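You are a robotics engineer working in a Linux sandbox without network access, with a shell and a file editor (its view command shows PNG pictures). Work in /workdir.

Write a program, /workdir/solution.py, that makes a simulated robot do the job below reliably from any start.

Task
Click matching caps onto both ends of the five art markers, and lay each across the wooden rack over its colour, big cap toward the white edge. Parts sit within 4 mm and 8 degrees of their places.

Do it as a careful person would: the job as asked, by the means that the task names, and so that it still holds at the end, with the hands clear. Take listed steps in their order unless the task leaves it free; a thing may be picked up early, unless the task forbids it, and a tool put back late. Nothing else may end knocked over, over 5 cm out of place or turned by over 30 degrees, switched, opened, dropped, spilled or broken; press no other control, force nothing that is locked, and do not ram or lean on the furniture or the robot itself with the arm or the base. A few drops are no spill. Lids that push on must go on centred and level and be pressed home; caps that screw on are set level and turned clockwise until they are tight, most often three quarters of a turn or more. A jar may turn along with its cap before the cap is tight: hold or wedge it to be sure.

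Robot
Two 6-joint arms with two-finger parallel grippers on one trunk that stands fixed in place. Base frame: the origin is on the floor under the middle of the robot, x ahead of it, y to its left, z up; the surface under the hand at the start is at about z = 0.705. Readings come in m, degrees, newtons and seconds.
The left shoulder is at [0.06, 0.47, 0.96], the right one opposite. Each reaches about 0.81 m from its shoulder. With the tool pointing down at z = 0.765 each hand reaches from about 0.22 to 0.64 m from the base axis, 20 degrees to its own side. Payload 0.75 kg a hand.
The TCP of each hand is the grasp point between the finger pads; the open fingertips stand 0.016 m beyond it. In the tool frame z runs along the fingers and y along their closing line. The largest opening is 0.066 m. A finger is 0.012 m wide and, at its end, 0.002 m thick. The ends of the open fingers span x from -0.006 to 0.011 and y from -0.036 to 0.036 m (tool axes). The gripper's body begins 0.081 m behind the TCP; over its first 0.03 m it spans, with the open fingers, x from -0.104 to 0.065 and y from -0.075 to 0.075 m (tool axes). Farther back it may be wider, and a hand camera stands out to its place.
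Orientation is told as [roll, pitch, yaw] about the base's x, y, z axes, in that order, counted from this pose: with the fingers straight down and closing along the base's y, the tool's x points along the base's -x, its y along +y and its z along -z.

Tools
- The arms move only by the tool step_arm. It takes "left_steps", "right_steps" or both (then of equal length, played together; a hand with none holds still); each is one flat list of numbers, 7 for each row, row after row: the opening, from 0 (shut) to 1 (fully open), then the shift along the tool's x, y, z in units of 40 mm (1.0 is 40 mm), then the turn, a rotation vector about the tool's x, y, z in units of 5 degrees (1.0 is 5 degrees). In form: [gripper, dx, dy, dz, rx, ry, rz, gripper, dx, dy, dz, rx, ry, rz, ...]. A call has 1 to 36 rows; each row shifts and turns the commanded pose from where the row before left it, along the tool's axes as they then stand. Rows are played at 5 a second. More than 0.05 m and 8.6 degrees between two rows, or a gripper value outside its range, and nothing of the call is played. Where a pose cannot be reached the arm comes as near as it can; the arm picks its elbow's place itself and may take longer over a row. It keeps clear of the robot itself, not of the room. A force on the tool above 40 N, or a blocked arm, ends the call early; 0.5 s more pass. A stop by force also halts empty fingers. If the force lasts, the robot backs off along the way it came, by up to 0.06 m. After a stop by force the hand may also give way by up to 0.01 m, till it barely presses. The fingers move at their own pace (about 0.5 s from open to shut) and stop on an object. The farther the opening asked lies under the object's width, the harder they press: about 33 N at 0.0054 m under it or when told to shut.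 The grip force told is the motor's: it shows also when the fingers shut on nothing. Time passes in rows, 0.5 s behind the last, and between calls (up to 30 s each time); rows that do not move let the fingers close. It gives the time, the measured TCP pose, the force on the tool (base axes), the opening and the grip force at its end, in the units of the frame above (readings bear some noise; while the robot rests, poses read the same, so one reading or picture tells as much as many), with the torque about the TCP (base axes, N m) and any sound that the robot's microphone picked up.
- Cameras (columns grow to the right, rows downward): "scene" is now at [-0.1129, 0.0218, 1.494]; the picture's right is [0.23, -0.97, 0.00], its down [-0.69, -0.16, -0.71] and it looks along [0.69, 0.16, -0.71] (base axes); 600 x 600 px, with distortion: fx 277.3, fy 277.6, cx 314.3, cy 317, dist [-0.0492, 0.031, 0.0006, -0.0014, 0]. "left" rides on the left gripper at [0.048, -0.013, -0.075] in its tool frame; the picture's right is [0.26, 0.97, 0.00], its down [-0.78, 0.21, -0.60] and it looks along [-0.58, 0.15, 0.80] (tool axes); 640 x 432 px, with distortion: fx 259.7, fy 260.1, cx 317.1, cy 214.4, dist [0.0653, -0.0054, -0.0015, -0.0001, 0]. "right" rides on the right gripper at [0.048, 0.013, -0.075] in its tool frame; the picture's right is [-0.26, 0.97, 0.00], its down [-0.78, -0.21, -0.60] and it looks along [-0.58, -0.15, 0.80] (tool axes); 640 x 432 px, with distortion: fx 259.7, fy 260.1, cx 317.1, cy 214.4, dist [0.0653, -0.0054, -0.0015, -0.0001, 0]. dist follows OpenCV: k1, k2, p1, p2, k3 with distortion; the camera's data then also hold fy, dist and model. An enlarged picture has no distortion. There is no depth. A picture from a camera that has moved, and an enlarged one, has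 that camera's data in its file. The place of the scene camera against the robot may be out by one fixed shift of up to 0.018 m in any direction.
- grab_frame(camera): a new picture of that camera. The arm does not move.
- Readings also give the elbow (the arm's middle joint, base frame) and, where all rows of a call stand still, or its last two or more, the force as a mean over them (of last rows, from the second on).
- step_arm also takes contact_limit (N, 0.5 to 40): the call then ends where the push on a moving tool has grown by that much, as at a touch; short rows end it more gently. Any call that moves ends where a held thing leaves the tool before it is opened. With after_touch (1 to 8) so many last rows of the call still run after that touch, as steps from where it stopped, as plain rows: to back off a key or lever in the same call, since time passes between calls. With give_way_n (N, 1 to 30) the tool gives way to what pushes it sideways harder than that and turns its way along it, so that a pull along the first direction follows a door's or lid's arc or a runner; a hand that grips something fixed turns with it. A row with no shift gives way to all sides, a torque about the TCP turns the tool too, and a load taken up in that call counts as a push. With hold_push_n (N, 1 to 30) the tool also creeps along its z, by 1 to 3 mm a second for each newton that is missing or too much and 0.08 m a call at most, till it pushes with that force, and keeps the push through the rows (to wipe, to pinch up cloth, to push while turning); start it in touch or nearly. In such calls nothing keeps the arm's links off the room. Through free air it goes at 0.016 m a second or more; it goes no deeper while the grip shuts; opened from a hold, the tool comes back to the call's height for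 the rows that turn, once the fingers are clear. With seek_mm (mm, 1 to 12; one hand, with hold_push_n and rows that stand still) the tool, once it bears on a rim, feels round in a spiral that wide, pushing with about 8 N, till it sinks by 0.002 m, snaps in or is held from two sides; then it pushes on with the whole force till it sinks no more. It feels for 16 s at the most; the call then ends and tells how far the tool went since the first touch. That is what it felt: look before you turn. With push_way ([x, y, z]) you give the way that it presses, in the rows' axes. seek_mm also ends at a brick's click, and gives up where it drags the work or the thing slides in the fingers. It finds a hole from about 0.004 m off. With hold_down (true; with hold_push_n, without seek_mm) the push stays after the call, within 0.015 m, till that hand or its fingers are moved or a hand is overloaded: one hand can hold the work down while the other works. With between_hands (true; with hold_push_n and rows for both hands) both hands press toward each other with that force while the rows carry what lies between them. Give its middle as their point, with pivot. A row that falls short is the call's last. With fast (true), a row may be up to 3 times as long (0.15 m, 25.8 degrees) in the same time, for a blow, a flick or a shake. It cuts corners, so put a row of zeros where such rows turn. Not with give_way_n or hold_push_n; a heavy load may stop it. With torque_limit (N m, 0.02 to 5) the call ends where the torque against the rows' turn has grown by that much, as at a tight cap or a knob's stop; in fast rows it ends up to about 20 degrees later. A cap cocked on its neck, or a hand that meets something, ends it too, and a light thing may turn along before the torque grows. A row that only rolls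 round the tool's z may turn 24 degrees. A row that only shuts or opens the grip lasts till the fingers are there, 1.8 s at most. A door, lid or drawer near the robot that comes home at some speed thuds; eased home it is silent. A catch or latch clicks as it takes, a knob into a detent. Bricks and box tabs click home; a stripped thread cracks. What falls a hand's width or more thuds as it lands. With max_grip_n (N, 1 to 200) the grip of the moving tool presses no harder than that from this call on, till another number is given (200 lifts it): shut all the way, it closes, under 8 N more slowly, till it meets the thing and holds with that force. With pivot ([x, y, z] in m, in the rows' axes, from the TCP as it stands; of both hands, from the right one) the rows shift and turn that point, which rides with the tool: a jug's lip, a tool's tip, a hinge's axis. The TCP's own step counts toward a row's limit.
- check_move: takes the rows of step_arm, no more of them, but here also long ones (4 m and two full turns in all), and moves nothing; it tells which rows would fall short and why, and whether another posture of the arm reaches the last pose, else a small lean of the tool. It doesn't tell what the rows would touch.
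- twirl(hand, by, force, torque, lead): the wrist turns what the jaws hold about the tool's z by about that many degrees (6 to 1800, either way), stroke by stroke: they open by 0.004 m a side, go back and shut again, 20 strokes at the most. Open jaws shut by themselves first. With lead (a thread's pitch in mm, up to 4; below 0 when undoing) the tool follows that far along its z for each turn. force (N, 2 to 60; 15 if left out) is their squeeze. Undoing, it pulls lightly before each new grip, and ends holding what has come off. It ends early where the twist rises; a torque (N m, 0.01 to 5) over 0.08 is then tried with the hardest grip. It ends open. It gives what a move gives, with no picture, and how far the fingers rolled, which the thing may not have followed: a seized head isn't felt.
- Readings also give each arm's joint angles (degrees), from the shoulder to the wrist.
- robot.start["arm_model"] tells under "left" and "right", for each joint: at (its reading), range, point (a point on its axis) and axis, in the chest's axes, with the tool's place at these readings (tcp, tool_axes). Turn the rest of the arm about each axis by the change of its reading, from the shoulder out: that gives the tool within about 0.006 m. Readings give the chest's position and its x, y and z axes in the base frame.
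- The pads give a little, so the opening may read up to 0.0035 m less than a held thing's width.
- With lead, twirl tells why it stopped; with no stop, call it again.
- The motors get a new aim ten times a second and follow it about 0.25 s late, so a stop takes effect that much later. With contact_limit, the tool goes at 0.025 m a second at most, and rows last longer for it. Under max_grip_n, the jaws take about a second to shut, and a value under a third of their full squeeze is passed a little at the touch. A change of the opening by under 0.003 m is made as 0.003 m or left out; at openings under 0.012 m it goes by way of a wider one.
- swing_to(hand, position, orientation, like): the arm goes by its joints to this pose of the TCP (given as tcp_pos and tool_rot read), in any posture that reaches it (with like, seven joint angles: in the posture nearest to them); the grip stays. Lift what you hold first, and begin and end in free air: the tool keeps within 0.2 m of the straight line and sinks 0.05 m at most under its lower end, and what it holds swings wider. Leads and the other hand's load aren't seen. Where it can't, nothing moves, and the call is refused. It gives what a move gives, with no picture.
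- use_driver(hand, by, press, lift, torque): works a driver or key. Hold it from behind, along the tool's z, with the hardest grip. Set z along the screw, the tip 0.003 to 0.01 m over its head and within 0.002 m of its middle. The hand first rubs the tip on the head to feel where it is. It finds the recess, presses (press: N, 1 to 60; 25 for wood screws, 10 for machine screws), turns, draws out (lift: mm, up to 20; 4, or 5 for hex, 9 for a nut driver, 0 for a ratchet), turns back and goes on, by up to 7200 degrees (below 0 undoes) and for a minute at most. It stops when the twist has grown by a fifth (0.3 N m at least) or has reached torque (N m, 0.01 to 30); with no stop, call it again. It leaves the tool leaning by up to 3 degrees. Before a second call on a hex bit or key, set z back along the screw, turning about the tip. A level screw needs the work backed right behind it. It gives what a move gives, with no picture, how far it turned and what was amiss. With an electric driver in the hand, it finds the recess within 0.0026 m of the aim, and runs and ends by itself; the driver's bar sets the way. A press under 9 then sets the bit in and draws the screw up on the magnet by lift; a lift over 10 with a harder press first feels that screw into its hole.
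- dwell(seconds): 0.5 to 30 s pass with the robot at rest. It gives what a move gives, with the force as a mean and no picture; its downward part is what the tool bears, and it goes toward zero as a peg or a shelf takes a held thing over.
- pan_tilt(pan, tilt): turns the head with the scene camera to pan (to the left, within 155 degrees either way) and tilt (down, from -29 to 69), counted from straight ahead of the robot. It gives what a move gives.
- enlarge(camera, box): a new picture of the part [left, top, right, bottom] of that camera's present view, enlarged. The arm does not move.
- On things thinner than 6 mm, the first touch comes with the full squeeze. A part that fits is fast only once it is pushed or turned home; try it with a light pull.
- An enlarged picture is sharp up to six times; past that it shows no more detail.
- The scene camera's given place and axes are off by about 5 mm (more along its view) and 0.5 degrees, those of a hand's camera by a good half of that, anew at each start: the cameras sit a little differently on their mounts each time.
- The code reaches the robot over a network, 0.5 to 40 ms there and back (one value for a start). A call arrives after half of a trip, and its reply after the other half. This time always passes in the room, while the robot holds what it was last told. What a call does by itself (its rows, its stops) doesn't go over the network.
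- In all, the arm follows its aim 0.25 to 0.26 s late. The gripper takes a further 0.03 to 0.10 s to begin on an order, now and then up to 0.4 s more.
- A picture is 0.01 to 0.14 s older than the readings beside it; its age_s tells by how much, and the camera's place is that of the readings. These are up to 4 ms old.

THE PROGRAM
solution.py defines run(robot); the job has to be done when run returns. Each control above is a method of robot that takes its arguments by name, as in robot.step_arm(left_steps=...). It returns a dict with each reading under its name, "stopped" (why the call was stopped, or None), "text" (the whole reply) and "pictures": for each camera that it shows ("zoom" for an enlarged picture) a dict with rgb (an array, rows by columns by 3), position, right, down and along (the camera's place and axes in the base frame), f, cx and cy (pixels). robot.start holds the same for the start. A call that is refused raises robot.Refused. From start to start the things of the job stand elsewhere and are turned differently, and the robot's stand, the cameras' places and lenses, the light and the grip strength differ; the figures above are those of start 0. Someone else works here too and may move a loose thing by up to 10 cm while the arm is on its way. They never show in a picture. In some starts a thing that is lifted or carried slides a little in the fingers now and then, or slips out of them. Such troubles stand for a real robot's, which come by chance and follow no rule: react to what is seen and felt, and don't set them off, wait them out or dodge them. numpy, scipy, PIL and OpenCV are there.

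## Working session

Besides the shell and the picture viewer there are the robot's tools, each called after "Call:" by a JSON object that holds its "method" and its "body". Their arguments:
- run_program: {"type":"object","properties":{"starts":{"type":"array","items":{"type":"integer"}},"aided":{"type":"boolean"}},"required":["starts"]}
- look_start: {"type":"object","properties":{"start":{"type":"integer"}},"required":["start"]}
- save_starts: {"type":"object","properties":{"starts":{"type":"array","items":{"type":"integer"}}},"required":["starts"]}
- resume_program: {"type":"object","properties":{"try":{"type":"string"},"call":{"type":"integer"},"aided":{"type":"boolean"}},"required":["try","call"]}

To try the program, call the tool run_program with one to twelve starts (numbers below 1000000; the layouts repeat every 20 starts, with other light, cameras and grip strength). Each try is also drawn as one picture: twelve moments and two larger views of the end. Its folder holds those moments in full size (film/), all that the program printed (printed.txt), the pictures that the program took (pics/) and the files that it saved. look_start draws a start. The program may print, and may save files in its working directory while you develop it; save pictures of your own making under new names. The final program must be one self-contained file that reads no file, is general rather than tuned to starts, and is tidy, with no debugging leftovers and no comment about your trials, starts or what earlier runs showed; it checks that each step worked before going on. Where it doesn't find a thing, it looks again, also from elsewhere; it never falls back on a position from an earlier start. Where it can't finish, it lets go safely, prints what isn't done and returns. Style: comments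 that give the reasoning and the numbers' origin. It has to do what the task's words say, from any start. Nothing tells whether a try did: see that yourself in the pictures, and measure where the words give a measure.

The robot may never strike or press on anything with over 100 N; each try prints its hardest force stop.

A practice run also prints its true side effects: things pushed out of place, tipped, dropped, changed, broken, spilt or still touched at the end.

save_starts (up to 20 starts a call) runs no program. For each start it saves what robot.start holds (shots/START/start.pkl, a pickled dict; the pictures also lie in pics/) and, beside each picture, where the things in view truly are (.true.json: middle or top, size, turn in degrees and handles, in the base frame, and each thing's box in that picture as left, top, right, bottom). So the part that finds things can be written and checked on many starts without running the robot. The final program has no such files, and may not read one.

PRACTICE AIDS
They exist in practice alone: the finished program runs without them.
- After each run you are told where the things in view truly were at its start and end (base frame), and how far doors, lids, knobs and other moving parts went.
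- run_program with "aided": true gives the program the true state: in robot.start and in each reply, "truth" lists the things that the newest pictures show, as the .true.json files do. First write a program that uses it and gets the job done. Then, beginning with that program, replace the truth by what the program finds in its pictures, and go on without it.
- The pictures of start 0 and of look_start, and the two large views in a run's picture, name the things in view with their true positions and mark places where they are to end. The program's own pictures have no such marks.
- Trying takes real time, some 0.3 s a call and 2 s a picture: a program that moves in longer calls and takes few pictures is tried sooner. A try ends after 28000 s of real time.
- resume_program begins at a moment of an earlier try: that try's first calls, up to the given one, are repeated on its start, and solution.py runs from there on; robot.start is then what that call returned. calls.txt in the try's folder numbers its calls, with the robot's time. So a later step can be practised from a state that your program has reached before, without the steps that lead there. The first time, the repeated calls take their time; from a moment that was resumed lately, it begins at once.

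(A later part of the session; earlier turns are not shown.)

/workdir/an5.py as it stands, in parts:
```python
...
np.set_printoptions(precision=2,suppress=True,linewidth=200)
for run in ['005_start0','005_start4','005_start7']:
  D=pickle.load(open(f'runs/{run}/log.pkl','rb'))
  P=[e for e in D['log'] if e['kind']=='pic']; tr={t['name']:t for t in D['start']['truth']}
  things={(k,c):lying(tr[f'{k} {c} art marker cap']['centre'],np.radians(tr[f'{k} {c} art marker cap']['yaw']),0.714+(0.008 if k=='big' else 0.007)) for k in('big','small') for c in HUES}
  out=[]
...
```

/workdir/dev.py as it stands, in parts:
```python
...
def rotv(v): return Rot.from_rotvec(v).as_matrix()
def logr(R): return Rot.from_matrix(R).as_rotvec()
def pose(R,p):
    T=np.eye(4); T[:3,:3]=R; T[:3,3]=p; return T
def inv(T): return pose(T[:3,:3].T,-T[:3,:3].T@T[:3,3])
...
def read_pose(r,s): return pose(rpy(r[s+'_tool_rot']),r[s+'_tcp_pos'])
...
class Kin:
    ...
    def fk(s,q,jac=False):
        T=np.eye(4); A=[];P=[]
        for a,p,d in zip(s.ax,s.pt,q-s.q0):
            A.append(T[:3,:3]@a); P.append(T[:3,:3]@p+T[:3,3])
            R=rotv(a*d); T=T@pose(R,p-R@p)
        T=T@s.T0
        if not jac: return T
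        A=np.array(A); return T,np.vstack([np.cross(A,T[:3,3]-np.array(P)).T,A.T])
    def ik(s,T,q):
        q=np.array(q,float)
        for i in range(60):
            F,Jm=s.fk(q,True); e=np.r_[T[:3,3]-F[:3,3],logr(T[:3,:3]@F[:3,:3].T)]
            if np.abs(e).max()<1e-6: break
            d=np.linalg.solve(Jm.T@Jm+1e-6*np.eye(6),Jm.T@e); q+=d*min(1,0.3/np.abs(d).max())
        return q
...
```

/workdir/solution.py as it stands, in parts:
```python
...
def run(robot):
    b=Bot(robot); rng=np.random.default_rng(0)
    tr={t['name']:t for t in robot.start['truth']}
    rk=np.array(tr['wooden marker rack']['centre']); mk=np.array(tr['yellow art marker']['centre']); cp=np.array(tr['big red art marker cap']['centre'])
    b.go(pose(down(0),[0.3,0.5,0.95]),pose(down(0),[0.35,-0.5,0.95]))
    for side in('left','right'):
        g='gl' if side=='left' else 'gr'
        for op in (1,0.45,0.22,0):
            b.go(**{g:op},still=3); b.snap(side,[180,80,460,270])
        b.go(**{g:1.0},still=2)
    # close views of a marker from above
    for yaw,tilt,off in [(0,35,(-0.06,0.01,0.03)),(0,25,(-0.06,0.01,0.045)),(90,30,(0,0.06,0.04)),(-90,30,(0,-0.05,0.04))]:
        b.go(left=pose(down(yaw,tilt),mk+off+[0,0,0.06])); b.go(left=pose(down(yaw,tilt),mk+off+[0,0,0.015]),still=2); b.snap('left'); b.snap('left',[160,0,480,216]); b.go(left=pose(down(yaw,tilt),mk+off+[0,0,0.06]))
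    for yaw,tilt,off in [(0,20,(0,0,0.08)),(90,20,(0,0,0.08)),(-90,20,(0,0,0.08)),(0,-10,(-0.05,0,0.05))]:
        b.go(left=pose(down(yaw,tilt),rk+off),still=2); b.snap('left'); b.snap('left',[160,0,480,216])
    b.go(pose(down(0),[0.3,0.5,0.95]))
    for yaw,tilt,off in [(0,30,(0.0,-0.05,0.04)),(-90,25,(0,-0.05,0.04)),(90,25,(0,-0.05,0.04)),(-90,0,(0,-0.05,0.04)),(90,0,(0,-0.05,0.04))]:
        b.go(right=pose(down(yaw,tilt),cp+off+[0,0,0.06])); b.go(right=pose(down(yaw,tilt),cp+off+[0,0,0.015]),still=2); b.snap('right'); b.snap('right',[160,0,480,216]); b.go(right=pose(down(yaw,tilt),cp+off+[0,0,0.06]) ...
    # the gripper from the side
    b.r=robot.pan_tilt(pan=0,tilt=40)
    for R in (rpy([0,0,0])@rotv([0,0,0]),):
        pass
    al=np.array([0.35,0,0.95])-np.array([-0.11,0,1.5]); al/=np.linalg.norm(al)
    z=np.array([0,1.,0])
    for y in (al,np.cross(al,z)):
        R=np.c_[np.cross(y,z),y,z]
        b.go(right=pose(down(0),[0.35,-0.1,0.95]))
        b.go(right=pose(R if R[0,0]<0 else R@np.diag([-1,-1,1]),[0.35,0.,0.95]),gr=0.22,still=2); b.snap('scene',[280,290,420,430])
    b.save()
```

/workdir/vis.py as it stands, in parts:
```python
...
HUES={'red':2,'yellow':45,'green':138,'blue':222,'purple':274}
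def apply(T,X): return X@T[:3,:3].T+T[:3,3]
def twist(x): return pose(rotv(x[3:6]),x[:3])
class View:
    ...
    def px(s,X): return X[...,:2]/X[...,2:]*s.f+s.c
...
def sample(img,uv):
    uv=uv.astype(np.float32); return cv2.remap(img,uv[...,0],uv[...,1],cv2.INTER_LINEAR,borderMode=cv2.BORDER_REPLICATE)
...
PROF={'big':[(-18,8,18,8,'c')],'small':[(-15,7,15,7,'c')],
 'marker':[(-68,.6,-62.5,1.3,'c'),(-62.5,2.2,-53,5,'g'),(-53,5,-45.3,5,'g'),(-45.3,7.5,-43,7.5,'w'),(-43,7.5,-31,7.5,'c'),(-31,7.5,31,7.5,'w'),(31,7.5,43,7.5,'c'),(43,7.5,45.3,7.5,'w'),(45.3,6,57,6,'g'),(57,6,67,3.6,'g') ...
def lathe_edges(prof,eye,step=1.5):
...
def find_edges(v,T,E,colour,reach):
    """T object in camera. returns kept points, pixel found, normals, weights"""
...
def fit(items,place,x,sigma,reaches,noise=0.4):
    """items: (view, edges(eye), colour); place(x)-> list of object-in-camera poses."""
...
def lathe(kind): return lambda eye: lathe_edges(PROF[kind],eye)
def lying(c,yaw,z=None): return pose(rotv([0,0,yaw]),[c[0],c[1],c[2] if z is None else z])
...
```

View /workdir/m.png

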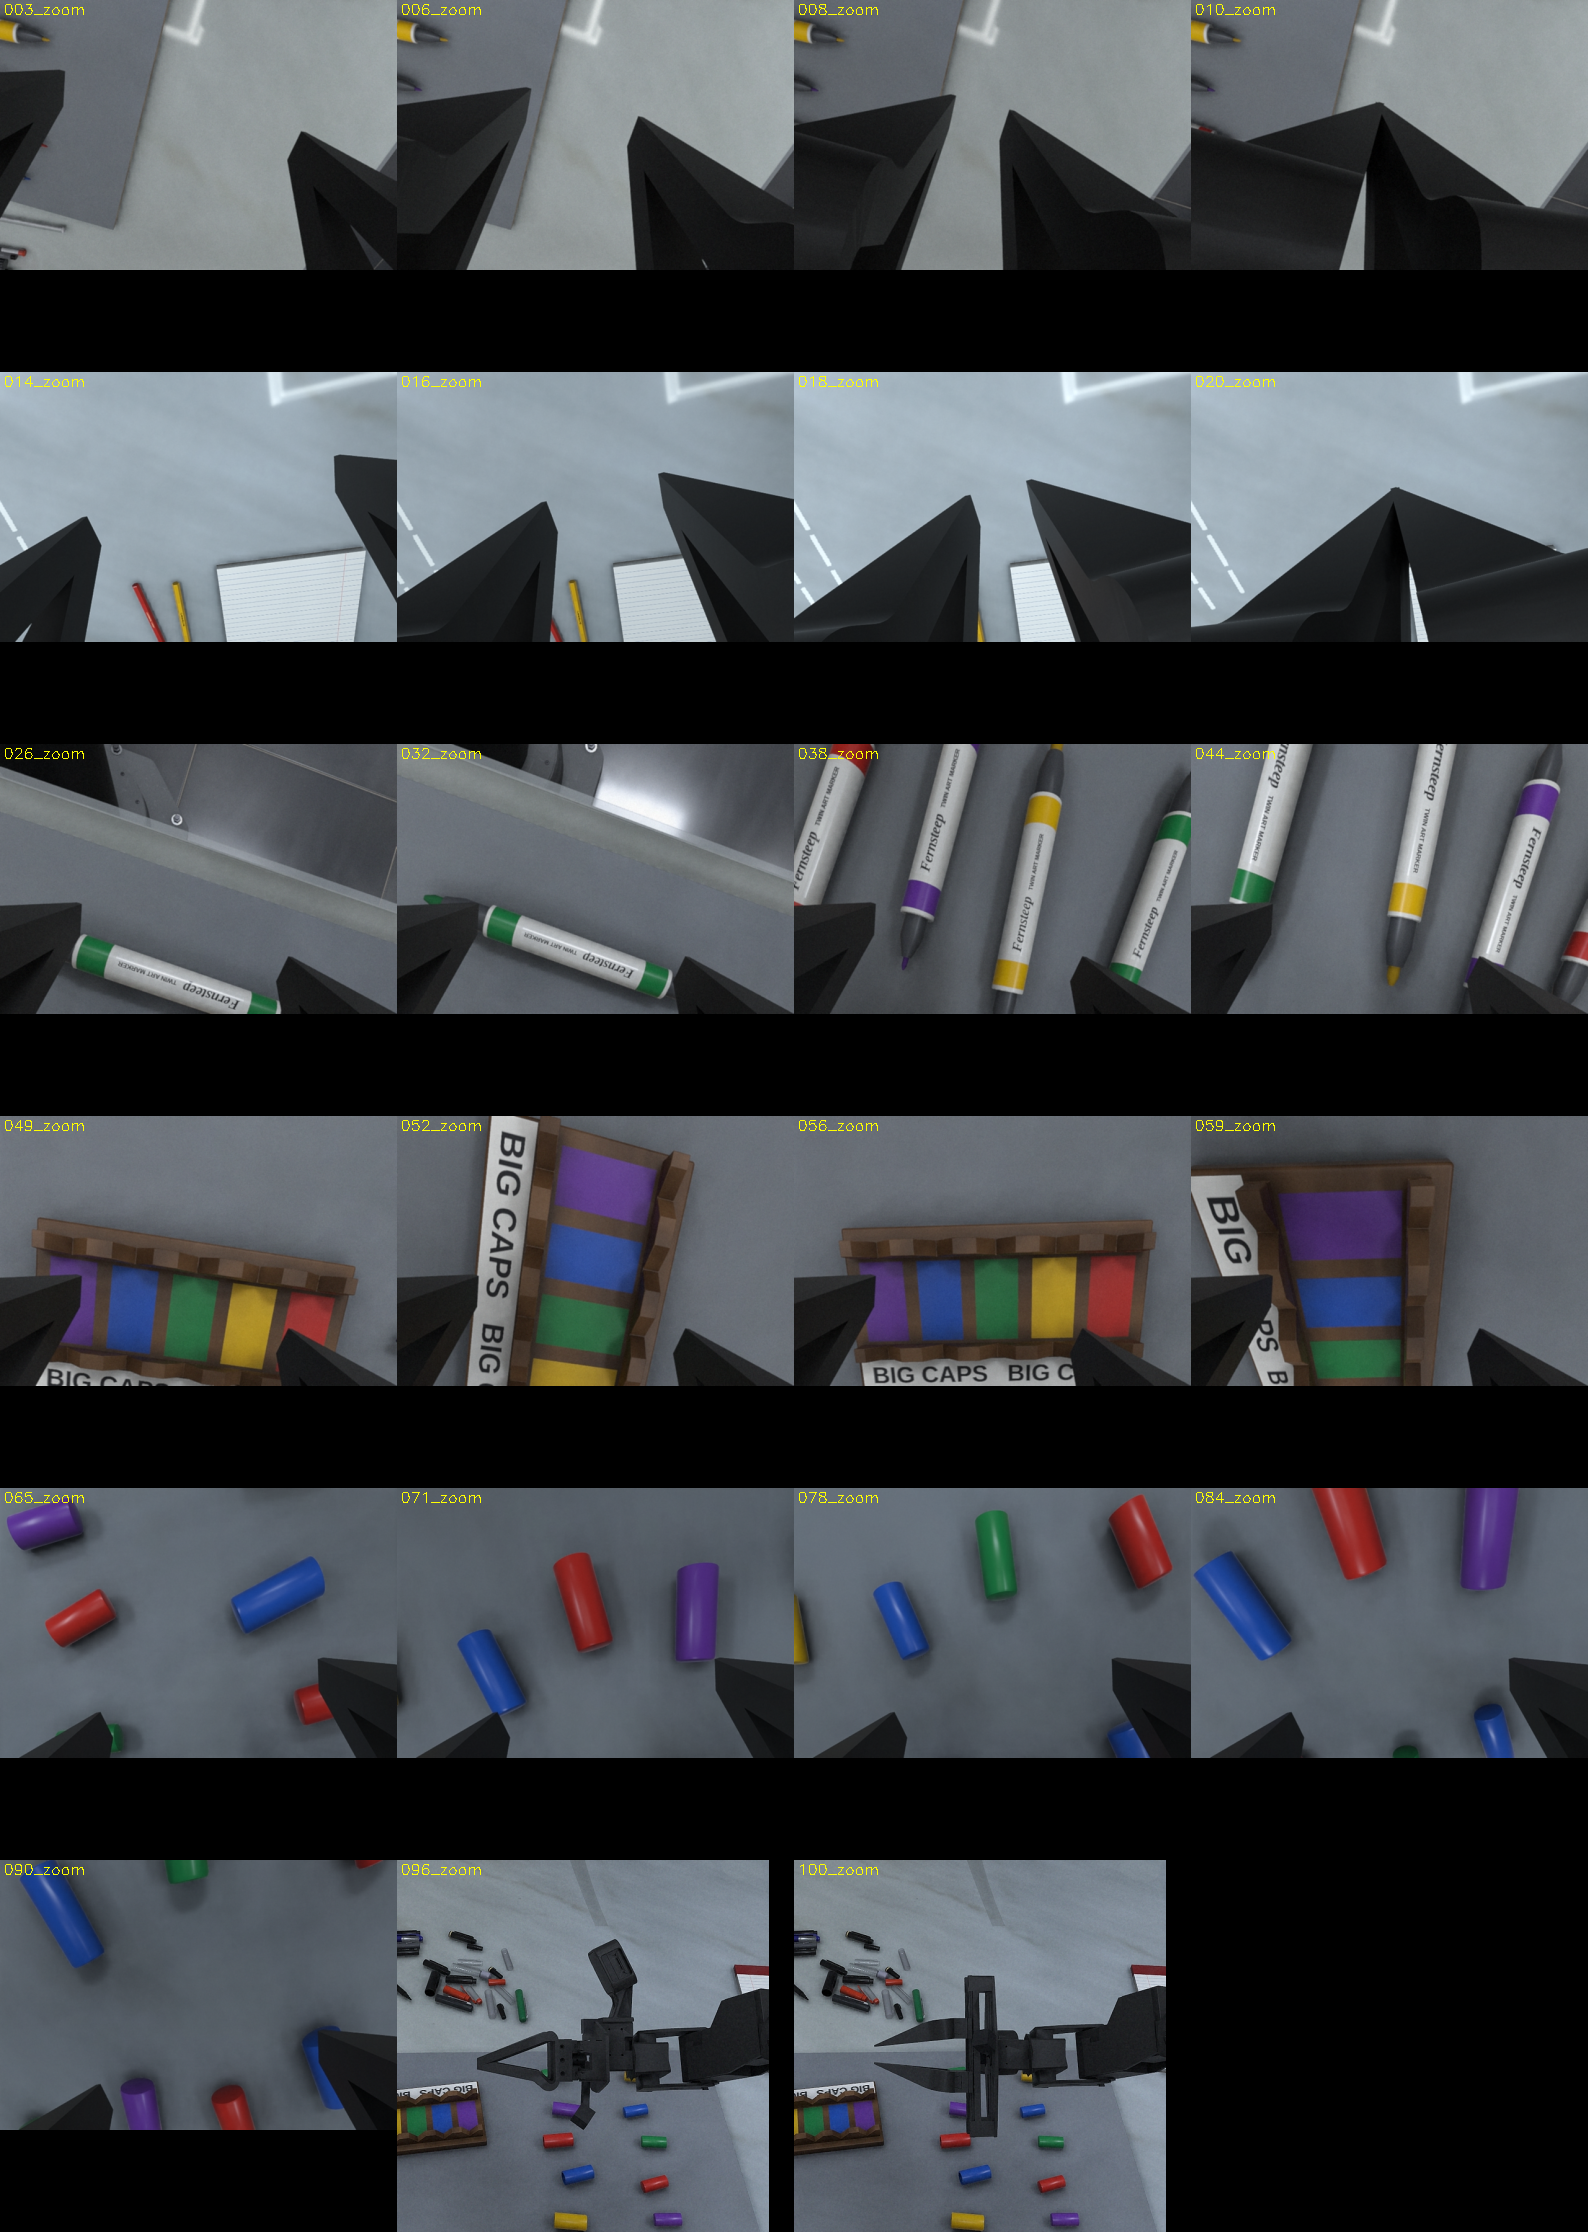

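```bash
cd /workdir; cat > an3.py <<'E'
from vis import *
D=pickle.load(open('runs/006_start0/log.pkl','rb'))
P=[e for e in D['log'] if e['kind']=='pic']
ims=[]
for e,ax in zip(P[-2:],(0,1)):
    v=View(e['pic']); T=inv(v.T)@read_pose(e['r'],'right'); s=3
    z,x=np.meshgrid(np.arange(-220,40,1/s),np.arange(-120,90,1/s)); X=np.zeros(z.shape+(3,)); X[...,2]=z; X[...,ax]=x
    m=v.px(apply(T,X/1000)).astype(np.float32); im=cv2.remap(v.raw[...,::-1],m[...,0],m[...,1],cv2.INTER_CUBIC); im=(255*(im/255.)**0.55).astype(np.uint8)
    for k in range(-220,40,20): cv2.line(im,((k+220)*s,0),((k+220)*s,999),(0,200,200),1); cv2.putText(im,str(k),((k+220)*s,12),0,0.4,(0,0,255),1)
    for k in range(-120,90,20): cv2.line(im,(0,(k+120)*s),(999,(k+120)*s),(0,200,200),1); cv2.putText(im,str(k),(0,(k+120)*s),0,0.4,(0,0,255),1)
    ims.append(im)
cv2.imwrite('m.png',np.hstack(ims))
for e in P[:8]: print(e['cam'],e['r'][e['cam']+'_gripper_width'],e['r'][e['cam']+'_grip_force'],(inv(read_pose(e['r'],e['cam']))@View(e['pic']).T).round(4)[:3].tolist())
E
python3 an3.py
```

```text
left 0.066 0.1 [[0.2568, -0.7753, -0.577, 0.0467], [0.9665, 0.2057, 0.1537, -0.0128], [-0.0005, -0.5971, 0.8021, -0.0747]]
left 0.0299 0.1 [[0.2569, -0.775, -0.5774, 0.0469], [0.9664, 0.2058, 0.1537, -0.0125], [-0.0003, -0.5975, 0.8019, -0.0743]]
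left 0.015 0.0 [[0.2565, -0.7754, -0.577, 0.0469], [0.9665, 0.205, 0.1542, -0.0125], [-0.0013, -0.5973, 0.802, -0.0744]]
left 0.0 25.4 [[0.2561, -0.7756, -0.577, 0.0469], [0.9666, 0.2051, 0.1533, -0.0125], [-0.0006, -0.597, 0.8022, -0.0745]]
right 0.066 0.0 [[-0.2552, -0.775, -0.5782, 0.0482], [0.9669, -0.2054, -0.1514, 0.0129], [-0.0014, -0.5977, 0.8017, -0.0751]]
right 0.0299 0.1 [[-0.2554, -0.775, -0.5781, 0.0486], [0.9668, -0.2051, -0.1521, 0.0131], [-0.0007, -0.5977, 0.8017, -0.0747]]
right 0.015 0.2 [[-0.2554, -0.775, -0.578, 0.0486], [0.9668, -0.2051, -0.1521, 0.013], [-0.0007, -0.5977, 0.8017, -0.0747]]
right 0.0 25.6 [[-0.2554, -0.7751, -0.578, 0.0486], [0.9668, -0.2051, -0.1521, 0.0131], [-0.0006, -0.5976, 0.8018, -0.0747]]
```

View /workdir/m.png

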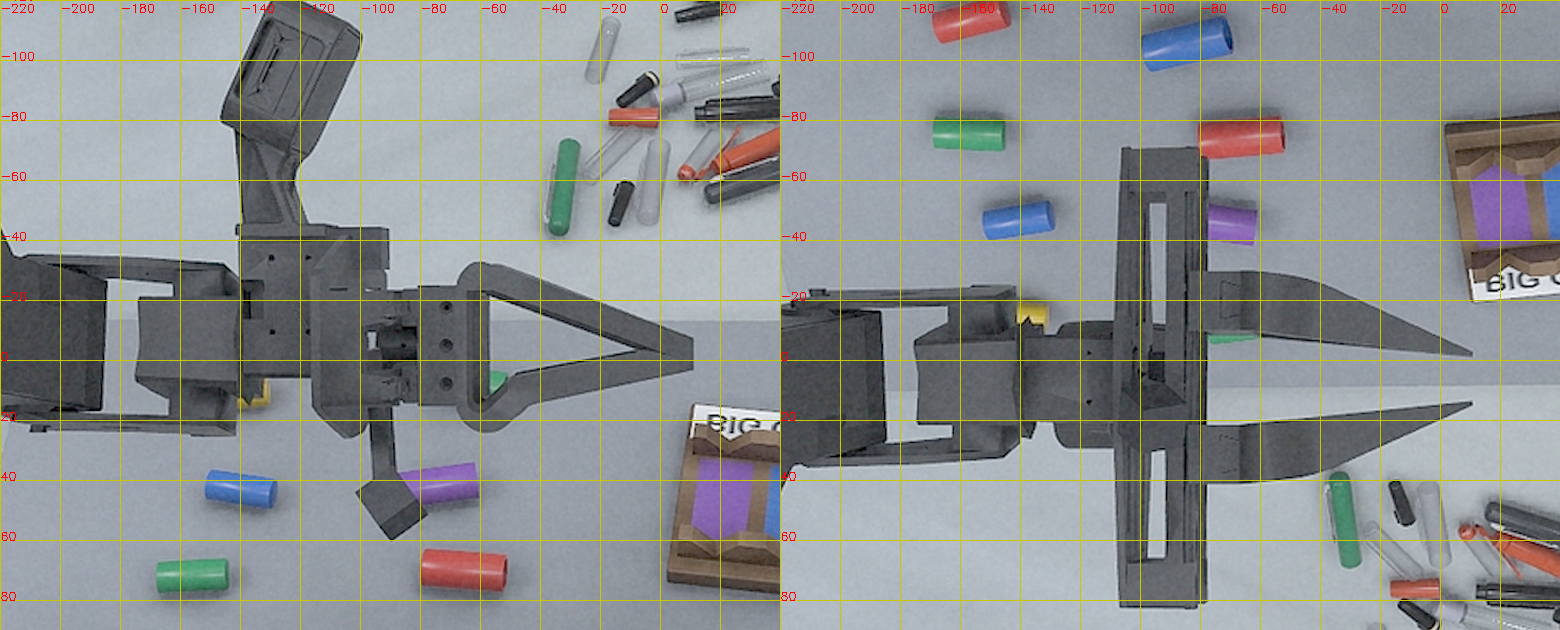

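```bash
cd /workdir; cat > ba.py <<'E'
from vis import *
import vis, scipy.sparse as sp, scipy.sparse.linalg as spl, sys
np.set_printoptions(precision=2,suppress=True,linewidth=200)
SLOT={'red':64,'yellow':32,'green':0,'blue':-32,'purple':-64}
# rack frame: origin between rails on the patches' plane
RK=dict(px=21.5,py=12,rail=24.5,top=14,low=3,half=10.5)
def rack_edges(col):
    def f(eye):
        e=eye*1000; y0=SLOT[col]; out=[]
        def add(A,B,inw,grp,hide=True):
            A,B=np.array(A,float),np.array(B,float); n=int(np.linalg.norm(B-A)/2); P=A+(B-A)*((np.arange(n)+1)/(n+1))[:,None]
            if hide:
                top=P+(e-P)*((RK['top']-P[:,2])/(e[2]-P[:,2]))[:,None]; P=P[np.abs(top[:,0])<RK['rail']-1]
            else:
                b=e+(P-e)*(e[2]/(e[2]-P[:,2]))[:,None]; P=P[(np.abs(b[:,0])<RK['px']-1.5)&(np.abs(b[:,1]-y0)<RK['py']-1.5)]
            out.append(np.c_[P/1000,np.tile((B-A)/np.linalg.norm(B-A),(len(P),1)),np.tile(inw,(len(P),1)),np.zeros(len(P))])
        px,py=RK['px'],RK['py']
        for s in(1,-1):
            add([-px,y0+s*py,0],[px,y0+s*py,0],[0,-s,0],0); add([s*px,y0-py,0],[s*px,y0+py,0],[-s,0,0],1)
            sx=np.sign(e[0])
            add([sx*RK['rail'],y0,RK['low']],[sx*RK['rail'],y0+s*RK['half'],RK['top']],[0,-s*.707,.707],2,False)
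        return np.vstack(out)
    return f
def group(kind,X):
    X=X*1000
    if kind=='rack':
        if X[2]>0.01: return ('rack','V%d'%(X[2]>8.5)+('+' if X[0]>0 else '-'))
        return ('rack','end' if abs(abs(X[0])-RK['px'])<1e-3 else 'side')
    for i,(x0,r0,x1,r1,p) in enumerate(PROF[kind]):
        if x0+.5<X[0]<x1-.5: return (kind,'side%d%s'%(i,'' if r0==r1 else 'ab'[int(X[0]>(x0+x1)/2)]))
    return (kind,'ring%.1f'%X[0])
def inward(kind,X,g):
    if kind=='rack':
        if g[1][0]=='V': return np.array([0,0,1.])
        if g[1]=='end': return np.array([-np.sign(X[0]),0,0])
        y=(X[1]*1000+16)%32-16; return np.array([0,-np.sign(y),0])
    if g[1].startswith('ring'): return np.array([1.,0,0])
    return -np.array([0,X[1],X[2]])/np.hypot(X[1],X[2])
def load(runs):
    D=[pickle.load(open(f'runs/{r}/log.pkl','rb')) for r in runs]
    return D[0],[e for d in D for e in d['log'] if e['kind']=='pic']
def run(runs,dims=True,show=None,zmin=0):
    D,P=load(runs); tr={t['name']:t for t in D['start']['truth']}
    TH={}
    for c in HUES:
        for k in('big','small'):
            t=tr[f'{k} {c} art marker cap']; TH[k,c]=lying(t['centre'],np.radians(t['yaw']),0.714+(0.008 if k=='big' else 0.007))
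        t=tr[f'{c} art marker']; TH['marker',c]=lying(t['centre'],np.radians(t['yaw']-3.5+180),0.7215)@pose(np.eye(3),[-0.0155,0,0])
    t=tr['wooden marker rack']; TH['rack',None]=lying(t['centre'],np.radians(t['yaw']),0.723)@pose(np.eye(3),[-0.006,0,0])
    keys=list(TH); T0={k:v.copy() for k,v in TH.items()}
    parts=[(k,lathe(k[0]),k[1]) for k in keys[:-1]]+[(keys[-1],rack_edges(c),c) for c in HUES]
    V=[];C=[];PP=[]
    for e in P:
        v=View(e['pic']); G=read_pose(e['r'],e['cam']) if e['cam']!='scene' else pose(np.eye(3),[0.45,0,0.72])
        if e['cam']=='scene' and v.f<1000: continue
        items=[(v,ed,c) for k,ed,c in parts]
        cam=lambda x:pose(rotv(x[3:]),x[:3]+G[:3,3])@pose(np.eye(3),-G[:3,3])@v.T
        z=v.f/260 if e['cam']!='scene' else 1
        x,info=fit(items,lambda x:[inv(cam(x))@TH[k] for k,_,_ in parts],np.zeros(6),[.01]*3+([.04]*3 if e['cam']!='scene' else [.01]*3),[30*z,20*z,12*z,8,5,3])
        if sum(info['hits'])>100 and sum(info['hits'])>0.3*sum(len(f[0]) for f in info['found']): V.append(v); C.append(cam(x)); PP.append(e)
    groups={}
    for it,reach in enumerate([8,5,4,3,3]):
        rows=[];cols=[];vals=[];R=[];W=[];n=0; nc=6*len(V); no=6*len(keys); GG=[]
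        for i,(v,Tc) in enumerate(zip(V,C)):
            for k,ed,c in parts:
                T=inv(Tc)@TH[k]; X,q,nn,w,_=find_edges(v,T,ed(inv(T)[:3,3]),c,reach)
                if len(X)<3: continue
                Y=apply(T,X); r=np.sum((v.px(Y)-q)*nn,1)
                g=np.c_[nn*v.f/Y[:,2:],-np.sum(nn*Y[:,:2],1)*v.f/Y[:,2]**2]; go=g@T[:3,:3]
                Jc=-np.c_[g,np.cross(Y,g)]; Jo=np.c_[go,np.cross(X,go)]; j=keys.index(k)
                gs=[group(k[0],x) for x in X]; gi=[groups.setdefault(a,len(groups)) for a in gs]; Jd=np.array([a@inward(k[0],x,b) for a,x,b in zip(go,X,gs)])/1000
                m=len(X); rr=n+np.arange(m); n+=m; GG+=gi
                rows+=[np.repeat(rr,6),np.repeat(rr,6),rr]; cols+=[np.tile(6*i+np.arange(6),m),np.tile(nc+6*j+np.arange(6),m),nc+no+np.array(gi)]; vals+=[Jc.ravel(),Jo.ravel(),Jd]
                R.append(r); W.append(w*(1 if v.f>400 else 0.3))
        A=sp.csr_matrix((np.concatenate(vals),(np.concatenate(rows),np.concatenate(cols))),shape=(n,nc+no+len(groups))); R=np.concatenate(R); W=np.concatenate(W)
        sig=np.r_[np.full(nc,0.05),np.concatenate([[3e-4,3e-4,1e-5,1e-6,1e-6,5e-3] if k[0] in('big','small') else ([.01,.01,1e-4,1e-6,1e-6,.1] if k[0]=='marker' else [.01,.001,.003,1e-5,1e-5,.01]) for k in keys]),np.full(len(groups),1.0 if dims else 1e-6)]
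        pri=np.r_[np.zeros(nc),np.concatenate([np.r_[(inv(T0[k])@TH[k])[:3,3],logr((inv(T0[k])@TH[k])[:3,:3])] for k in keys]),np.zeros(len(groups))]
        dx=np.zeros(A.shape[1])
        for sc in (3,2,1,1,.7,.7):
            w=W/(1+((R+A@dx)/sc)**2)**2; H=(A.T@sp.diags(w)@A).toarray()+np.diag(sig**-2.); dx=-np.linalg.solve(H,A.T@(w*R)+pri/sig**2)
        for i in range(len(V)): C[i]=C[i]@twist(dx[6*i:6*i+6])
        for j,k in enumerate(keys): TH[k]=TH[k]@twist(dx[nc+6*j:nc+6*j+6])
    res=R+A@dx; print('rms',np.sqrt(np.mean(res[np.abs(res)<1.5]**2)),np.mean(np.abs(res)<1),len(V),'views'); GG=np.array(GG); cov=np.linalg.inv(H)
    if dims:
        for g,i in sorted(groups.items()): print(g,'%.2f +-%.2f n=%d'%(dx[nc+no+i],np.sqrt(cov[nc+no+i,nc+no+i]),(GG==i).sum()),end='; ')
        print()
        for k in keys:
            if k[0] in('marker','rack'): d=inv(T0[k])@TH[k]; print(k,d[:3,3]*1000,np.degrees(logr(d[:3,:3])))
    return D,PP,V,C,TH,parts,np.sqrt(np.diag(cov))[:nc].reshape(-1,6)
if __name__=='__main__':
    D,PP,V,C,TH,parts,_=run(['005_start0','006_start0'])
    pickle.dump((V,C,TH),open('ba0.pkl','wb'))
E
time python3 ba.py
```

```text
rms 0.5236335774331936 0.8411745278770228 51 views
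('big', 'ring-18.0') 1.03 +-0.38 n=1432; ('big', 'ring18.0') 0.23 +-0.38 n=987; ('big', 'side0') 0.07 +-0.03 n=4186; ('marker', 'ring-31.0') -0.30 +-0.48 n=876; ('marker', 'ring-43.0') -0.02 +-0.48 n=975; ('marker', 'ring31.0') 0.47 +-0.48 n=1367; ('marker', 'ring43.0') 0.19 +-0.48 n=1270; ('marker', 'side0a') -0.46 +-0.11 n=162; ('marker', 'side0b') -0.58 +-0.54 n=37; ('marker', 'side10a') -0.01 +-0.09 n=583; ('marker', 'side10b') 0.11 +-0.10 n=393; ('marker', 'side1a') -0.70 +-0.16 n=255; ('marker', 'side1b') -0.73 +-0.17 n=234; ('marker', 'side2') -0.12 +-0.09 n=135; ('marker', 'side3') -0.08 +-0.13 n=83; ('marker', 'side4') 0.12 +-0.03 n=870; ('marker', 'side5') -0.05 +-0.02 n=4075; ('marker', 'side6') 0.12 +-0.03 n=1204; ('marker', 'side7') -0.06 +-0.11 n=79; ('marker', 'side8') -0.14 +-0.06 n=819; ('marker', 'side9a') -0.26 +-0.13 n=414; ('marker', 'side9b') -0.25 +-0.13 n=402; ('rack', 'V0-') -0.38 +-0.27 n=80; ('rack', 'V1-') -0.55 +-0.24 n=125; ('rack', 'end') -0.46 +-0.03 n=1595; ('rack', 'side') 0.07 +-0.02 n=4854; ('small', 'ring-15.0') 0.19 +-0.38 n=1121; ('small', 'ring15.0') -0.88 +-0.37 n=1241; ('small', 'side0') 0.30 +-0.02 n=3453; 
('marker', 'red') [-2.02  0.17 -0.03] [-0.    0.   -1.46]
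('marker', 'yellow') [-2.26  0.22  0.05] [ 0.   -0.   -1.45]
('marker', 'green') [-1.75 -0.9  -0.03] [-0.   -0.   -1.47]
('marker', 'blue') [-2.25  1.36 -0.04] [-0.   0.  -1.5]
('marker', 'purple') [-1.89  0.22  0.03] [ 0.    0.   -1.45]
('rack', None) [-0.89  0.81  0.79] [-0.   -0.   -0.03]
real	0m25.574s
user	0m23.054s
sys	0m2.508s
```

```bash
cd /workdir; cat > an3.py <<'E'
from vis import *
V,C,TH=pickle.load(open('ba0.pkl','rb'))
def rect(v,T,x0,x1,s=16):
    e=inv(T)[:3,3]; n=np.array([0,-e[2],e[1]]); n/=np.linalg.norm(n)
    x,y=np.meshgrid(np.arange(x0,x1,1/s),np.arange(-10,10,1/s)); X=x[...,None]*[1,0,0]+y[...,None]*n
    m=v.px(apply(T,X/1000)).astype(np.float32); im=cv2.remap(v.raw[...,::-1],m[...,0],m[...,1],cv2.INTER_CUBIC); im=np.clip(im*1.7,0,255).astype(np.uint8)
    for k in range(x0,x1,5): cv2.line(im,((k-x0)*s,0),((k-x0)*s,999),(0,200,200),1); cv2.putText(im,str(k),((k-x0)*s,12),0,0.4,(0,0,255),1)
    for k in range(-10,10,2): cv2.line(im,(0,(k+10)*s),(999,(k+10)*s),(0,120,120),1)
    return im
out=[]
for x0,x1,xc in((-75,-35,-0.057),(40,80,0.062)):
    L=[]
    for v,Tc in zip(V,C):
        for c in HUES:
            T=inv(Tc)@TH['marker',c]; X=apply(T,np.array([[xc-.014,0,0],[xc+.014,0,0]])); p=v.px(X)
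            if X[0,2]>0 and (p>5).all() and (p<[v.luma.shape[1]-5,v.luma.shape[0]-5]).all() and sample(v.luma,p[None]).min()>0.25:
                e=inv(T)[:3,3]-[xc,0,0]; L.append((np.linalg.norm(p[0]-p[1])*(1-abs(e[0])/np.linalg.norm(e)),v,T))
    L.sort(key=lambda a:-a[0]); out.append(np.vstack([rect(v,T,x0,x1) for _,v,T in L[:3]]))
cv2.imwrite('m.png',np.hstack(out))
E
python3 an3.py
cat > an6.py <<'E'
from ba import *
res={}
for r in (['005_start0','006_start0'],['005_start4'],['005_start7']):
    D,PP,V,C,TH,parts,sd=run(r,dims=True) if 0 else run(r,dims=False)
    res[r[0]]=(D['start'],[(e['cam'],e['r'],v.T,Tc,s) for e,v,Tc,s in zip(PP,V,C,sd)])
    for e,v,Tc,s in zip(PP,V,C,sd):
        if e['cam']=='scene' or s[3:].max()>0.004: continue
        G=read_pose(e['r'],e['cam']); Gt=Tc@inv(v.T)@G
        print(r[0],e['cam'][0],np.array(e['r'][e['cam']+'_joint angles'])[J].round().astype(int),'dp',((Gt[:3,3]-G[:3,3])*1000).round(1),'dr',np.degrees(logr(Gt[:3,:3]@G[:3,:3].T)).round(1),'sd %.2f'%np.degrees(s[3:].max()))
pickle.dump(res,open('armerr.pkl','wb'))
E
sed -i "s/^PROF=.*/PROF={'big':[(-17.7,7.93,17.7,7.93,'c')],'small':[(-14.5,6.7,14.5,6.7,'c')],/; s/(-43,7.5,-31,7.5,'c'),(-31,7.5,31,7.5,'w'),(31,7.5,43,7.5,'c')/(-43.1,7.4,-31.4,7.4,'c'),(-31.4,7.5,31.4,7.5,'w'),(31.4,7.4,43.1,7.4,'c')/" vis.py
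sed -i "s/px=21.5/px=22/; s/top=14,low=3/top=13,low=2.5/; s/0.723)@pose(np.eye(3),\[-0.006/0.724)@pose(np.eye(3),[-0.007/; s/-3.5+180/-5+180/; s/-0.0155/-0.0175/" ba.py; python3 an6.py | head -60
```

```text
rms 0.5378132666636369 0.8325526237770531 52 views
005_start0 l [ 30  16 109   1  55  30] dp [-4.2  3.   8.3] dr [-3.8  1.2  3.3] sd 0.22
005_start0 l [53 25 95  0 61 53] dp [-7.1  3.   9.4] dr [-3.6  2.5  2.7] sd 0.18
005_start0 l [ 29  22 101   0  58 -61] dp [1.2 0.4 8.4] dr [-3.6  0.9  3.2] sd 0.13
005_start0 l [ 18  19 110  33  49 -94] dp [ 8.3  5.6 11.5] dr [-3.1  0.   3.8] sd 0.19
005_start0 l [ 38  32  90 -20  74 -44] dp [-3.8 -1.1  3.2] dr [-3.5  1.8  2.9] sd 0.21
005_start0 l [ 39  33  88   0  59 -51] dp [0.3 0.3 8.9] dr [-3.5  1.6  3. ] sd 0.14
005_start0 l [ 28  26 103   1  52 -62] dp [1.8 0.8 7.9] dr [-3.4  0.8  3.5] sd 0.10
005_start0 l [ 30  25 110   1  46  30] dp [-3.   3.4  7.6] dr [-3.3  1.   3.8] sd 0.15
005_start0 l [ 29  29 104   1  46 118] dp [-5.2 -0.7  8. ] dr [-3.6  0.5  3.7] sd 0.22
005_start0 r [ 43  36  78   0  68 -47] dp [ 4.7 -5.  -1.6] dr [-0.3  0.7  1.4] sd 0.13
005_start0 r [ 35  28  95  28  46 -73] dp [ 4.7 -3.2 -2.1] dr [0.  0.1 1.5] sd 0.15
005_start0 r [ 50  53  50   0  77 -39] dp [ 4.8 -5.1 -1.6] dr [-0.5  0.7  1.4] sd 0.13
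005_start0 r [ 43  39  81   0  62 -47] dp [ 4.8 -5.  -1.9] dr [-0.4  0.7  1.4] sd 0.13
005_start0 l [ 26  28 112  12  63  18] dp [-0.4 -0.3  7.9] dr [-3.3  0.7  4.1] sd 0.21
005_start0 l [  4  24 126  53  40  49] dp [3.3 9.3 9. ] dr [-2.3 -0.9  4.7] sd 0.15
005_start0 l [ 46  40  92 -21  72 -33] dp [-5.7 -1.5  2.3] dr [-3.   2.   3.5] sd 0.13
005_start0 l [ 46  40  92 -21  72 -33] dp [-6.  -1.1  2.7] dr [-3.3  1.9  3.4] sd 0.16
005_start0 l [ 39  67  28  13 100  39] dp [-2.4  2.9 11.4] dr [-4.4  2.1  1.6] sd 0.18
005_start0 l [ 38  43  79  21  49 115] dp [-1.1  1.2 13. ] dr [-3.9  1.2  3.3] sd 0.15
005_start0 l [ 50  66  34  -7  86 130] dp [-9.1 -1.4  7.5] dr [-4.   2.7  1.7] sd 0.13
005_start0 r [ 49  55  58 -16  86 -36] dp [ 4.9 -5.1 -0.3] dr [-0.7  1.3  1.2] sd 0.16
005_start0 r [ 43  41  82   0  56 -46] dp [ 5.  -5.4 -1.9] dr [-0.4  0.6  1.3] sd 0.12
rms 0.5418815476519901 0.8540210194916431 27 views
005_start4 l [31 25 93  1 61 30] dp [-6.5 -2.7 -0.8] dr [-1.2 -1.6  0.8] sd 0.22
005_start4 l [50 35 79  0 67 51] dp [-8.7 -4.5 -1.8] dr [-1.7 -1.3  0.6] sd 0.16
005_start4 l [ 29  32  85   0  65 -61] dp [-4.3  1.2 -0.5] dr [-1.7 -1.2  0.7] sd 0.12
005_start4 l [ 19  28  96  30  53 -88] dp [-2.3  3.5 -0.6] dr [-0.9 -1.5  1.5] sd 0.16
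005_start4 l [ 37  42  72 -19  82 -48] dp [-6.   1.3 -2. ] dr [-2.  -0.6  0.2] sd 0.20
005_start4 l [ 38  44  68   0  68 -52] dp [-4.6  0.4 -1. ] dr [-1.8 -0.9  0.6] sd 0.15
005_start4 l [ 29  36  87   1  59 -61] dp [-4.4  1.4 -1. ] dr [-1.6 -1.2  0.8] sd 0.10
005_start4 l [31 34 95  1 53 30] dp [-6.5 -2.7 -1. ] dr [-1.3 -1.7  0.8] sd 0.22
005_start4 l [ 29  37  89   1  54 118] dp [-2.4 -3.7 -1. ] dr [-1.  -1.4  0.8] sd 0.21
005_start4 r [56 46 56 -1 78 56] dp [-3.1 -5.3  3.7] dr [-1.   0.9 -1.9] sd 0.22
005_start4 r [ 37  39  73   0  70 -53] dp [ 0.6 -8.3  4.2] dr [-0.6  1.3 -2. ] sd 0.13
005_start4 r [ 29  32  89  28  52 -77] dp [ 0.5 -7.7  1.7] dr [-0.1  2.4 -1.2] sd 0.15
005_start4 r [ 45  56  45   0  80 -45] dp [ 0.5 -8.3  4.7] dr [-0.9  1.3 -1.9] sd 0.13
005_start4 r [ 37  42  75   0  65 -52] dp [ 0.6 -8.2  3.7] dr [-0.7  1.2 -2. ] sd 0.12
005_start4 r [39 40 84  0 58 39] dp [-3.  -3.5  3.6] dr [-1.1  1.2 -2.2] sd 0.23
rms 0.5543524744959654 0.804857444561774 25 views
005_start7 l [ 51  22 101   0  59  52] dp [-1.7  3.1 -0.7] dr [-0.   1.9  2.3] sd 0.16
005_start7 l [ 26  19 105   1  57 -64] dp [0.5 4.1 0.7] dr [-1.2  1.7  2.2] sd 0.12
005_start7 l [ 15  18 113  33  50 -97] dp [4.7 2.3 3. ] dr [-1.8  1.4  2. ] sd 0.13
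005_start7 l [ 36  29  95 -20  72 -45] dp [-2.   6.9 -0. ] dr [-1.1  1.5  2.4] sd 0.20
005_start7 l [ 37  30  93   0  57 -53] dp [0.7 5.1 0.2] dr [-0.9  1.9  2.1] sd 0.16
005_start7 l [ 26  25 106   1  50 -64] dp [0.7 4.9 0.3] dr [-1.1  1.6  2.4] sd 0.10
005_start7 l [ 28  23 114   1  44  27] dp [-1.6  3.  -0. ] dr [-0.7  1.5  2.6] sd 0.22
005_start7 r [63 52 45  0 83 63] dp [-2.4 -0.5  4.1] dr [2.2 1.9 0.4] sd 0.22
005_start7 r [ 45  38  73   0  70 -45] dp [ 0.  -3.9  3. ] dr [ 2.9  1.2 -0.3] sd 0.13
005_start7 r [ 38  30  92  27  47 -70] dp [ 3.8 -6.2  3.9] dr [ 2.6 -0.  -1.4] sd 0.17
005_start7 r [ 51  53  49 -15  97 -38] dp [-1.6 -2.9  0.7] dr [2.8 2.2 0.2] sd 0.22
005_start7 r [ 52  58  40   0  82 -38] dp [ 0.3 -3.   3.7] dr [2.7 1.5 0.3] sd 0.14
005_start7 r [ 45  42  75   0  64 -45] dp [ 0.2 -4.   3.1] dr [ 2.8  1.2 -0.6] sd 0.11
005_start7 r [47 40 83  0 59 47] dp [-2.9 -0.3  3.7] dr [ 2.4  0.9 -0.8] sd 0.20
```

View /workdir/m.png

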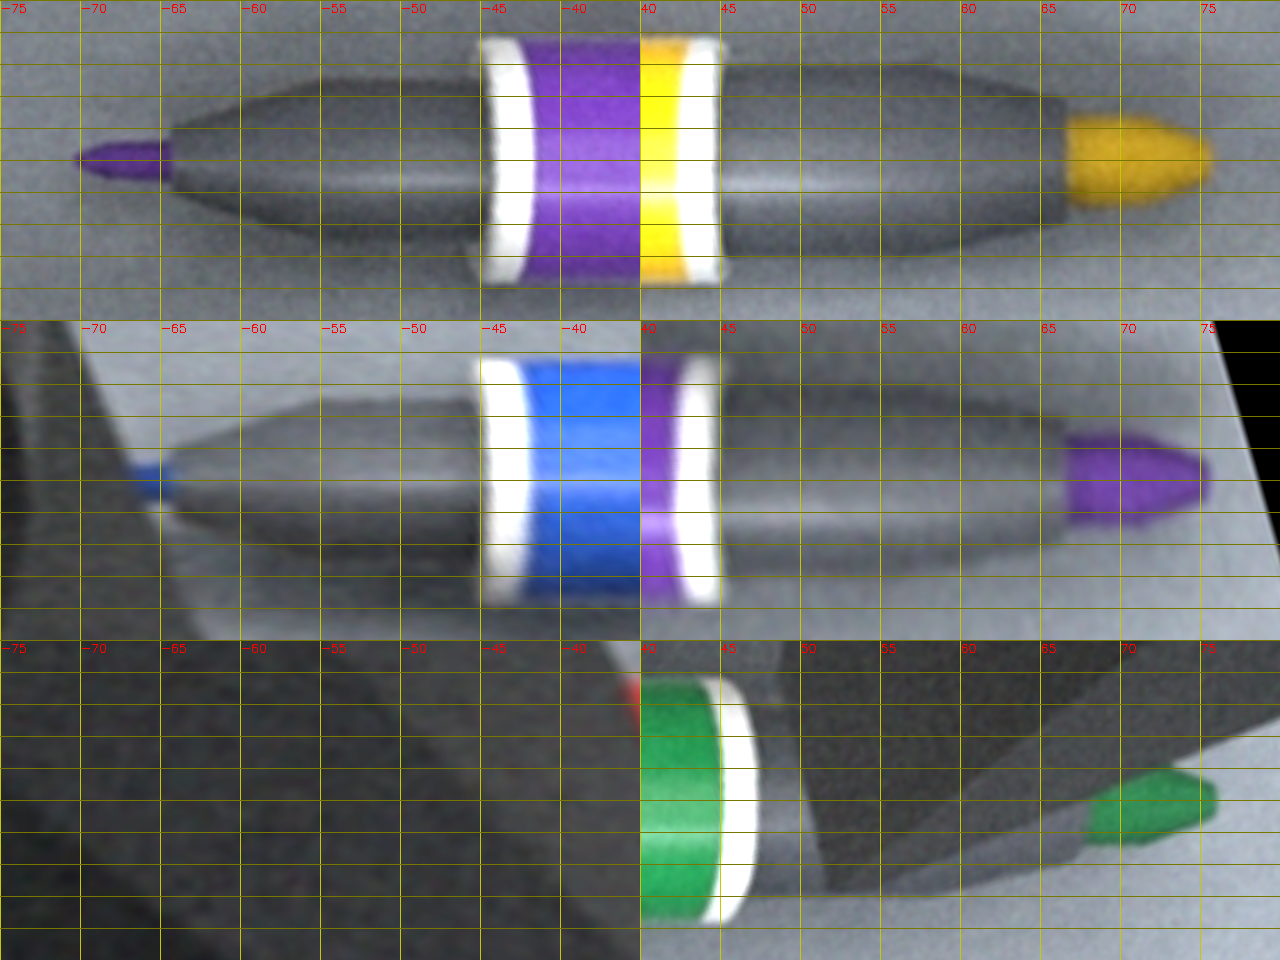

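```bash
cd /workdir; cat > an7.py <<'E'
from vis import *
from scipy.optimize import least_squares
np.set_printoptions(precision=2,suppress=True,linewidth=200)
res=pickle.load(open('armerr.pkl','rb'))
def grav(K,q):
    T,Jm=K.fk(q,True); z=T[:3,2]
    P=T[:3,3]-0.1*z; Jp=Jm[:3]+np.cross(Jm[3:].T,P-T[:3,3]).T
    return -Jp[2]
for name,(st,obs) in res.items():
  for side in('left','right'):
    K=Kin(st,side); O=[]
    for cam,r,Tn,Tc,s in obs:
        if cam!=side or s[3:].max()>0.008: continue
        G=read_pose(r,side); q=K.ik(G,np.radians(np.array(r[side+'_joint angles'])[J])); O.append((q,Tc@inv(Tn)@G,np.maximum(s[3:].max(),0.002),grav(K,q)))
    for mode in (0,1,2):
        def f(x,raw=False):
            out=[]
            for q,Gt,s,g in O:
                P=K.fk(q+x[:6]+(x[12:18]*g if mode==1 else 0)+(x[12:18]*(q-O[0][0]) if mode==2 else 0))@twist(x[6:12]); d=np.r_[(Gt[:3,3]-P[:3,3])*1000,np.degrees(logr(Gt[:3,:3]@P[:3,:3].T))]
                out.append(d if raw else d/np.r_[[s*150]*3,[np.degrees(s)]*3])
            return np.array(out) if raw else np.r_[np.ravel(out),x[:6]/0.05,x[6:9]/0.004,x[9:12]/0.05,x[12:]/0.2]
        x=least_squares(f,np.zeros(18),loss='soft_l1').x
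        print(name,side,len(O),mode,'dq',np.degrees(x[:6]),'mount',x[6:9]*1000,np.degrees(x[9:12]),'g',np.degrees(x[12:]) if mode else '','res',np.sqrt((f(x,True)**2).mean(0)))
E
python3 an7.py
```

```text
005_start0 left 24 0 dq [-1.36 -1.1   1.35  4.52 -1.21 -0.37] mount [ 0.65  4.05 -5.04] [0.05 0.23 0.37] g  res [2.   1.5  1.3  0.38 0.31 0.26]
005_start0 left 24 1 dq [-1.37 -1.71  1.73  4.48 -0.97 -0.35] mount [ 0.62  4.   -3.81] [0.05 0.28 0.36] g [ 0.    1.02 -1.86  6.15  6.84  0.01] res [2.03 1.58 1.26 0.41 0.29 0.2 ]
005_start0 left 24 2 dq [-1.47 -1.72  1.31  4.42 -0.66 -0.29] mount [ 0.37  4.03 -0.97] [0.08 0.3  0.29] g [ 1.45  0.15 -0.28 -0.96 -0.5   0.1 ] res [0.78 1.06 1.44 0.43 0.31 0.27]
005_start0 right 19 0 dq [-0.44  0.54 -0.63  0.34  1.1  -0.97] mount [ 2.04 -4.02 -0.16] [ 0.27 -0.03 -0.98] g  res [0.66 0.64 0.44 0.42 0.3  0.09]
005_start0 right 19 1 dq [-0.45  0.98 -1.02  0.36  1.08 -0.98] mount [ 2.02 -4.01 -0.49] [ 0.28 -0.03 -1.  ] g [-0.   -0.79  1.47 -3.73  0.97  0.01] res [0.59 0.59 0.42 0.42 0.3  0.09]
005_start0 right 19 2 dq [-0.44  0.56 -0.64  0.34  1.13 -0.96] mount [ 1.99 -3.99 -0.03] [ 0.27 -0.03 -0.98] g [ 0.22 -0.06  0.07  0.27 -0.06  0.03] res [0.61 0.58 0.42 0.43 0.29 0.09]
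005_start4 left 12 0 dq [ 0.1  -1.36  2.36  0.71 -2.68  0.21] mount [ 2.94 -1.31  1.59] [ 0.02 -0.37 -0.21] g  res [1.37 0.83 0.92 0.15 0.23 0.23]
005_start4 left 12 1 dq [ 0.13 -3.17  3.23  0.67 -2.56  0.25] mount [ 2.96 -1.18  2.65] [ 0.02 -0.37 -0.24] g [ -0.     3.45  -3.42   9.75 -10.29   0.01] res [1.   0.84 0.69 0.22 0.16 0.09]
005_start4 left 12 2 dq [ 0.14 -2.    2.31  0.64 -2.2   0.28] mount [ 2.74 -1.07  5.21] [ 0.02 -0.39 -0.28] g [ 1.05  1.29  0.22 -0.77  0.6   0.04] res [0.42 0.44 0.48 0.21 0.12 0.16]
005_start4 right 11 0 dq [-0.45  0.8  -1.1   0.19  1.82  0.76] mount [ 4.16 -0.01 -5.62] [-0.   -0.09  0.76] g  res [0.47 0.65 0.53 0.2  0.17 0.1 ]
005_start4 right 11 1 dq [-0.46  1.97 -1.4   0.2   1.78  0.75] mount [ 4.16  0.11 -6.47] [-0.02 -0.09  0.75] g [-0.   -2.06  0.98 -5.61  5.7   0.  ] res [0.35 0.6  0.33 0.2  0.1  0.1 ]
005_start4 right 11 2 dq [-0.46  0.91 -1.16  0.17  1.87  0.78] mount [ 4.05  0.14 -5.66] [-0.03 -0.07  0.78] g [ 0.41 -0.46 -0.03  0.47 -0.36  0.04] res [0.23 0.75 0.35 0.2  0.1  0.07]
005_start7 left 10 0 dq [-1.21  0.32 -0.71  2.14  1.51 -0.08] mount [1.9 0.5 0.5] [-0.13 -0.13  0.07] g  res [0.75 0.51 0.48 0.19 0.12 0.14]
005_start7 left 10 1 dq [-1.21  0.05 -0.56  2.12  1.47 -0.08] mount [1.9  0.5  0.16] [-0.13 -0.14  0.08] g [ 0.    0.76 -0.58 -4.    1.96 -0.02] res [0.71 0.49 0.46 0.23 0.1  0.08]
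005_start7 left 10 2 dq [-1.22  0.33 -0.76  2.1   1.54 -0.05] mount [1.75 0.61 0.72] [-0.12 -0.16  0.05] g [ 0.31 -0.33 -0.61  0.23 -0.47  0.03] res [0.6  0.46 0.43 0.23 0.09 0.1 ]
005_start7 right 10 0 dq [-1.08 -0.81  1.2   2.89 -1.27 -0.93] mount [ 3.3   0.13 -1.51] [ 0.01 -0.26 -0.92] g  res [0.65 0.68 0.41 0.22 0.16 0.11]
005_start7 right 10 1 dq [-1.09 -0.79  0.79  2.91 -1.25 -0.93] mount [ 3.27  0.11 -1.17] [ 0.02 -0.24 -0.93] g [ 0.   -0.14  1.57  1.17  1.69  0.01] res [0.65 0.63 0.45 0.23 0.15 0.11]
005_start7 right 10 2 dq [-1.08 -0.85  1.23  2.87 -1.29 -0.93] mount [ 3.09  0.14 -1.17] [-0.01 -0.25 -0.93] g [ 0.2  -0.3  -0.36 -0.06 -0.33 -0.02] res [0.52 0.6  0.48 0.23 0.14 0.1 ]
```

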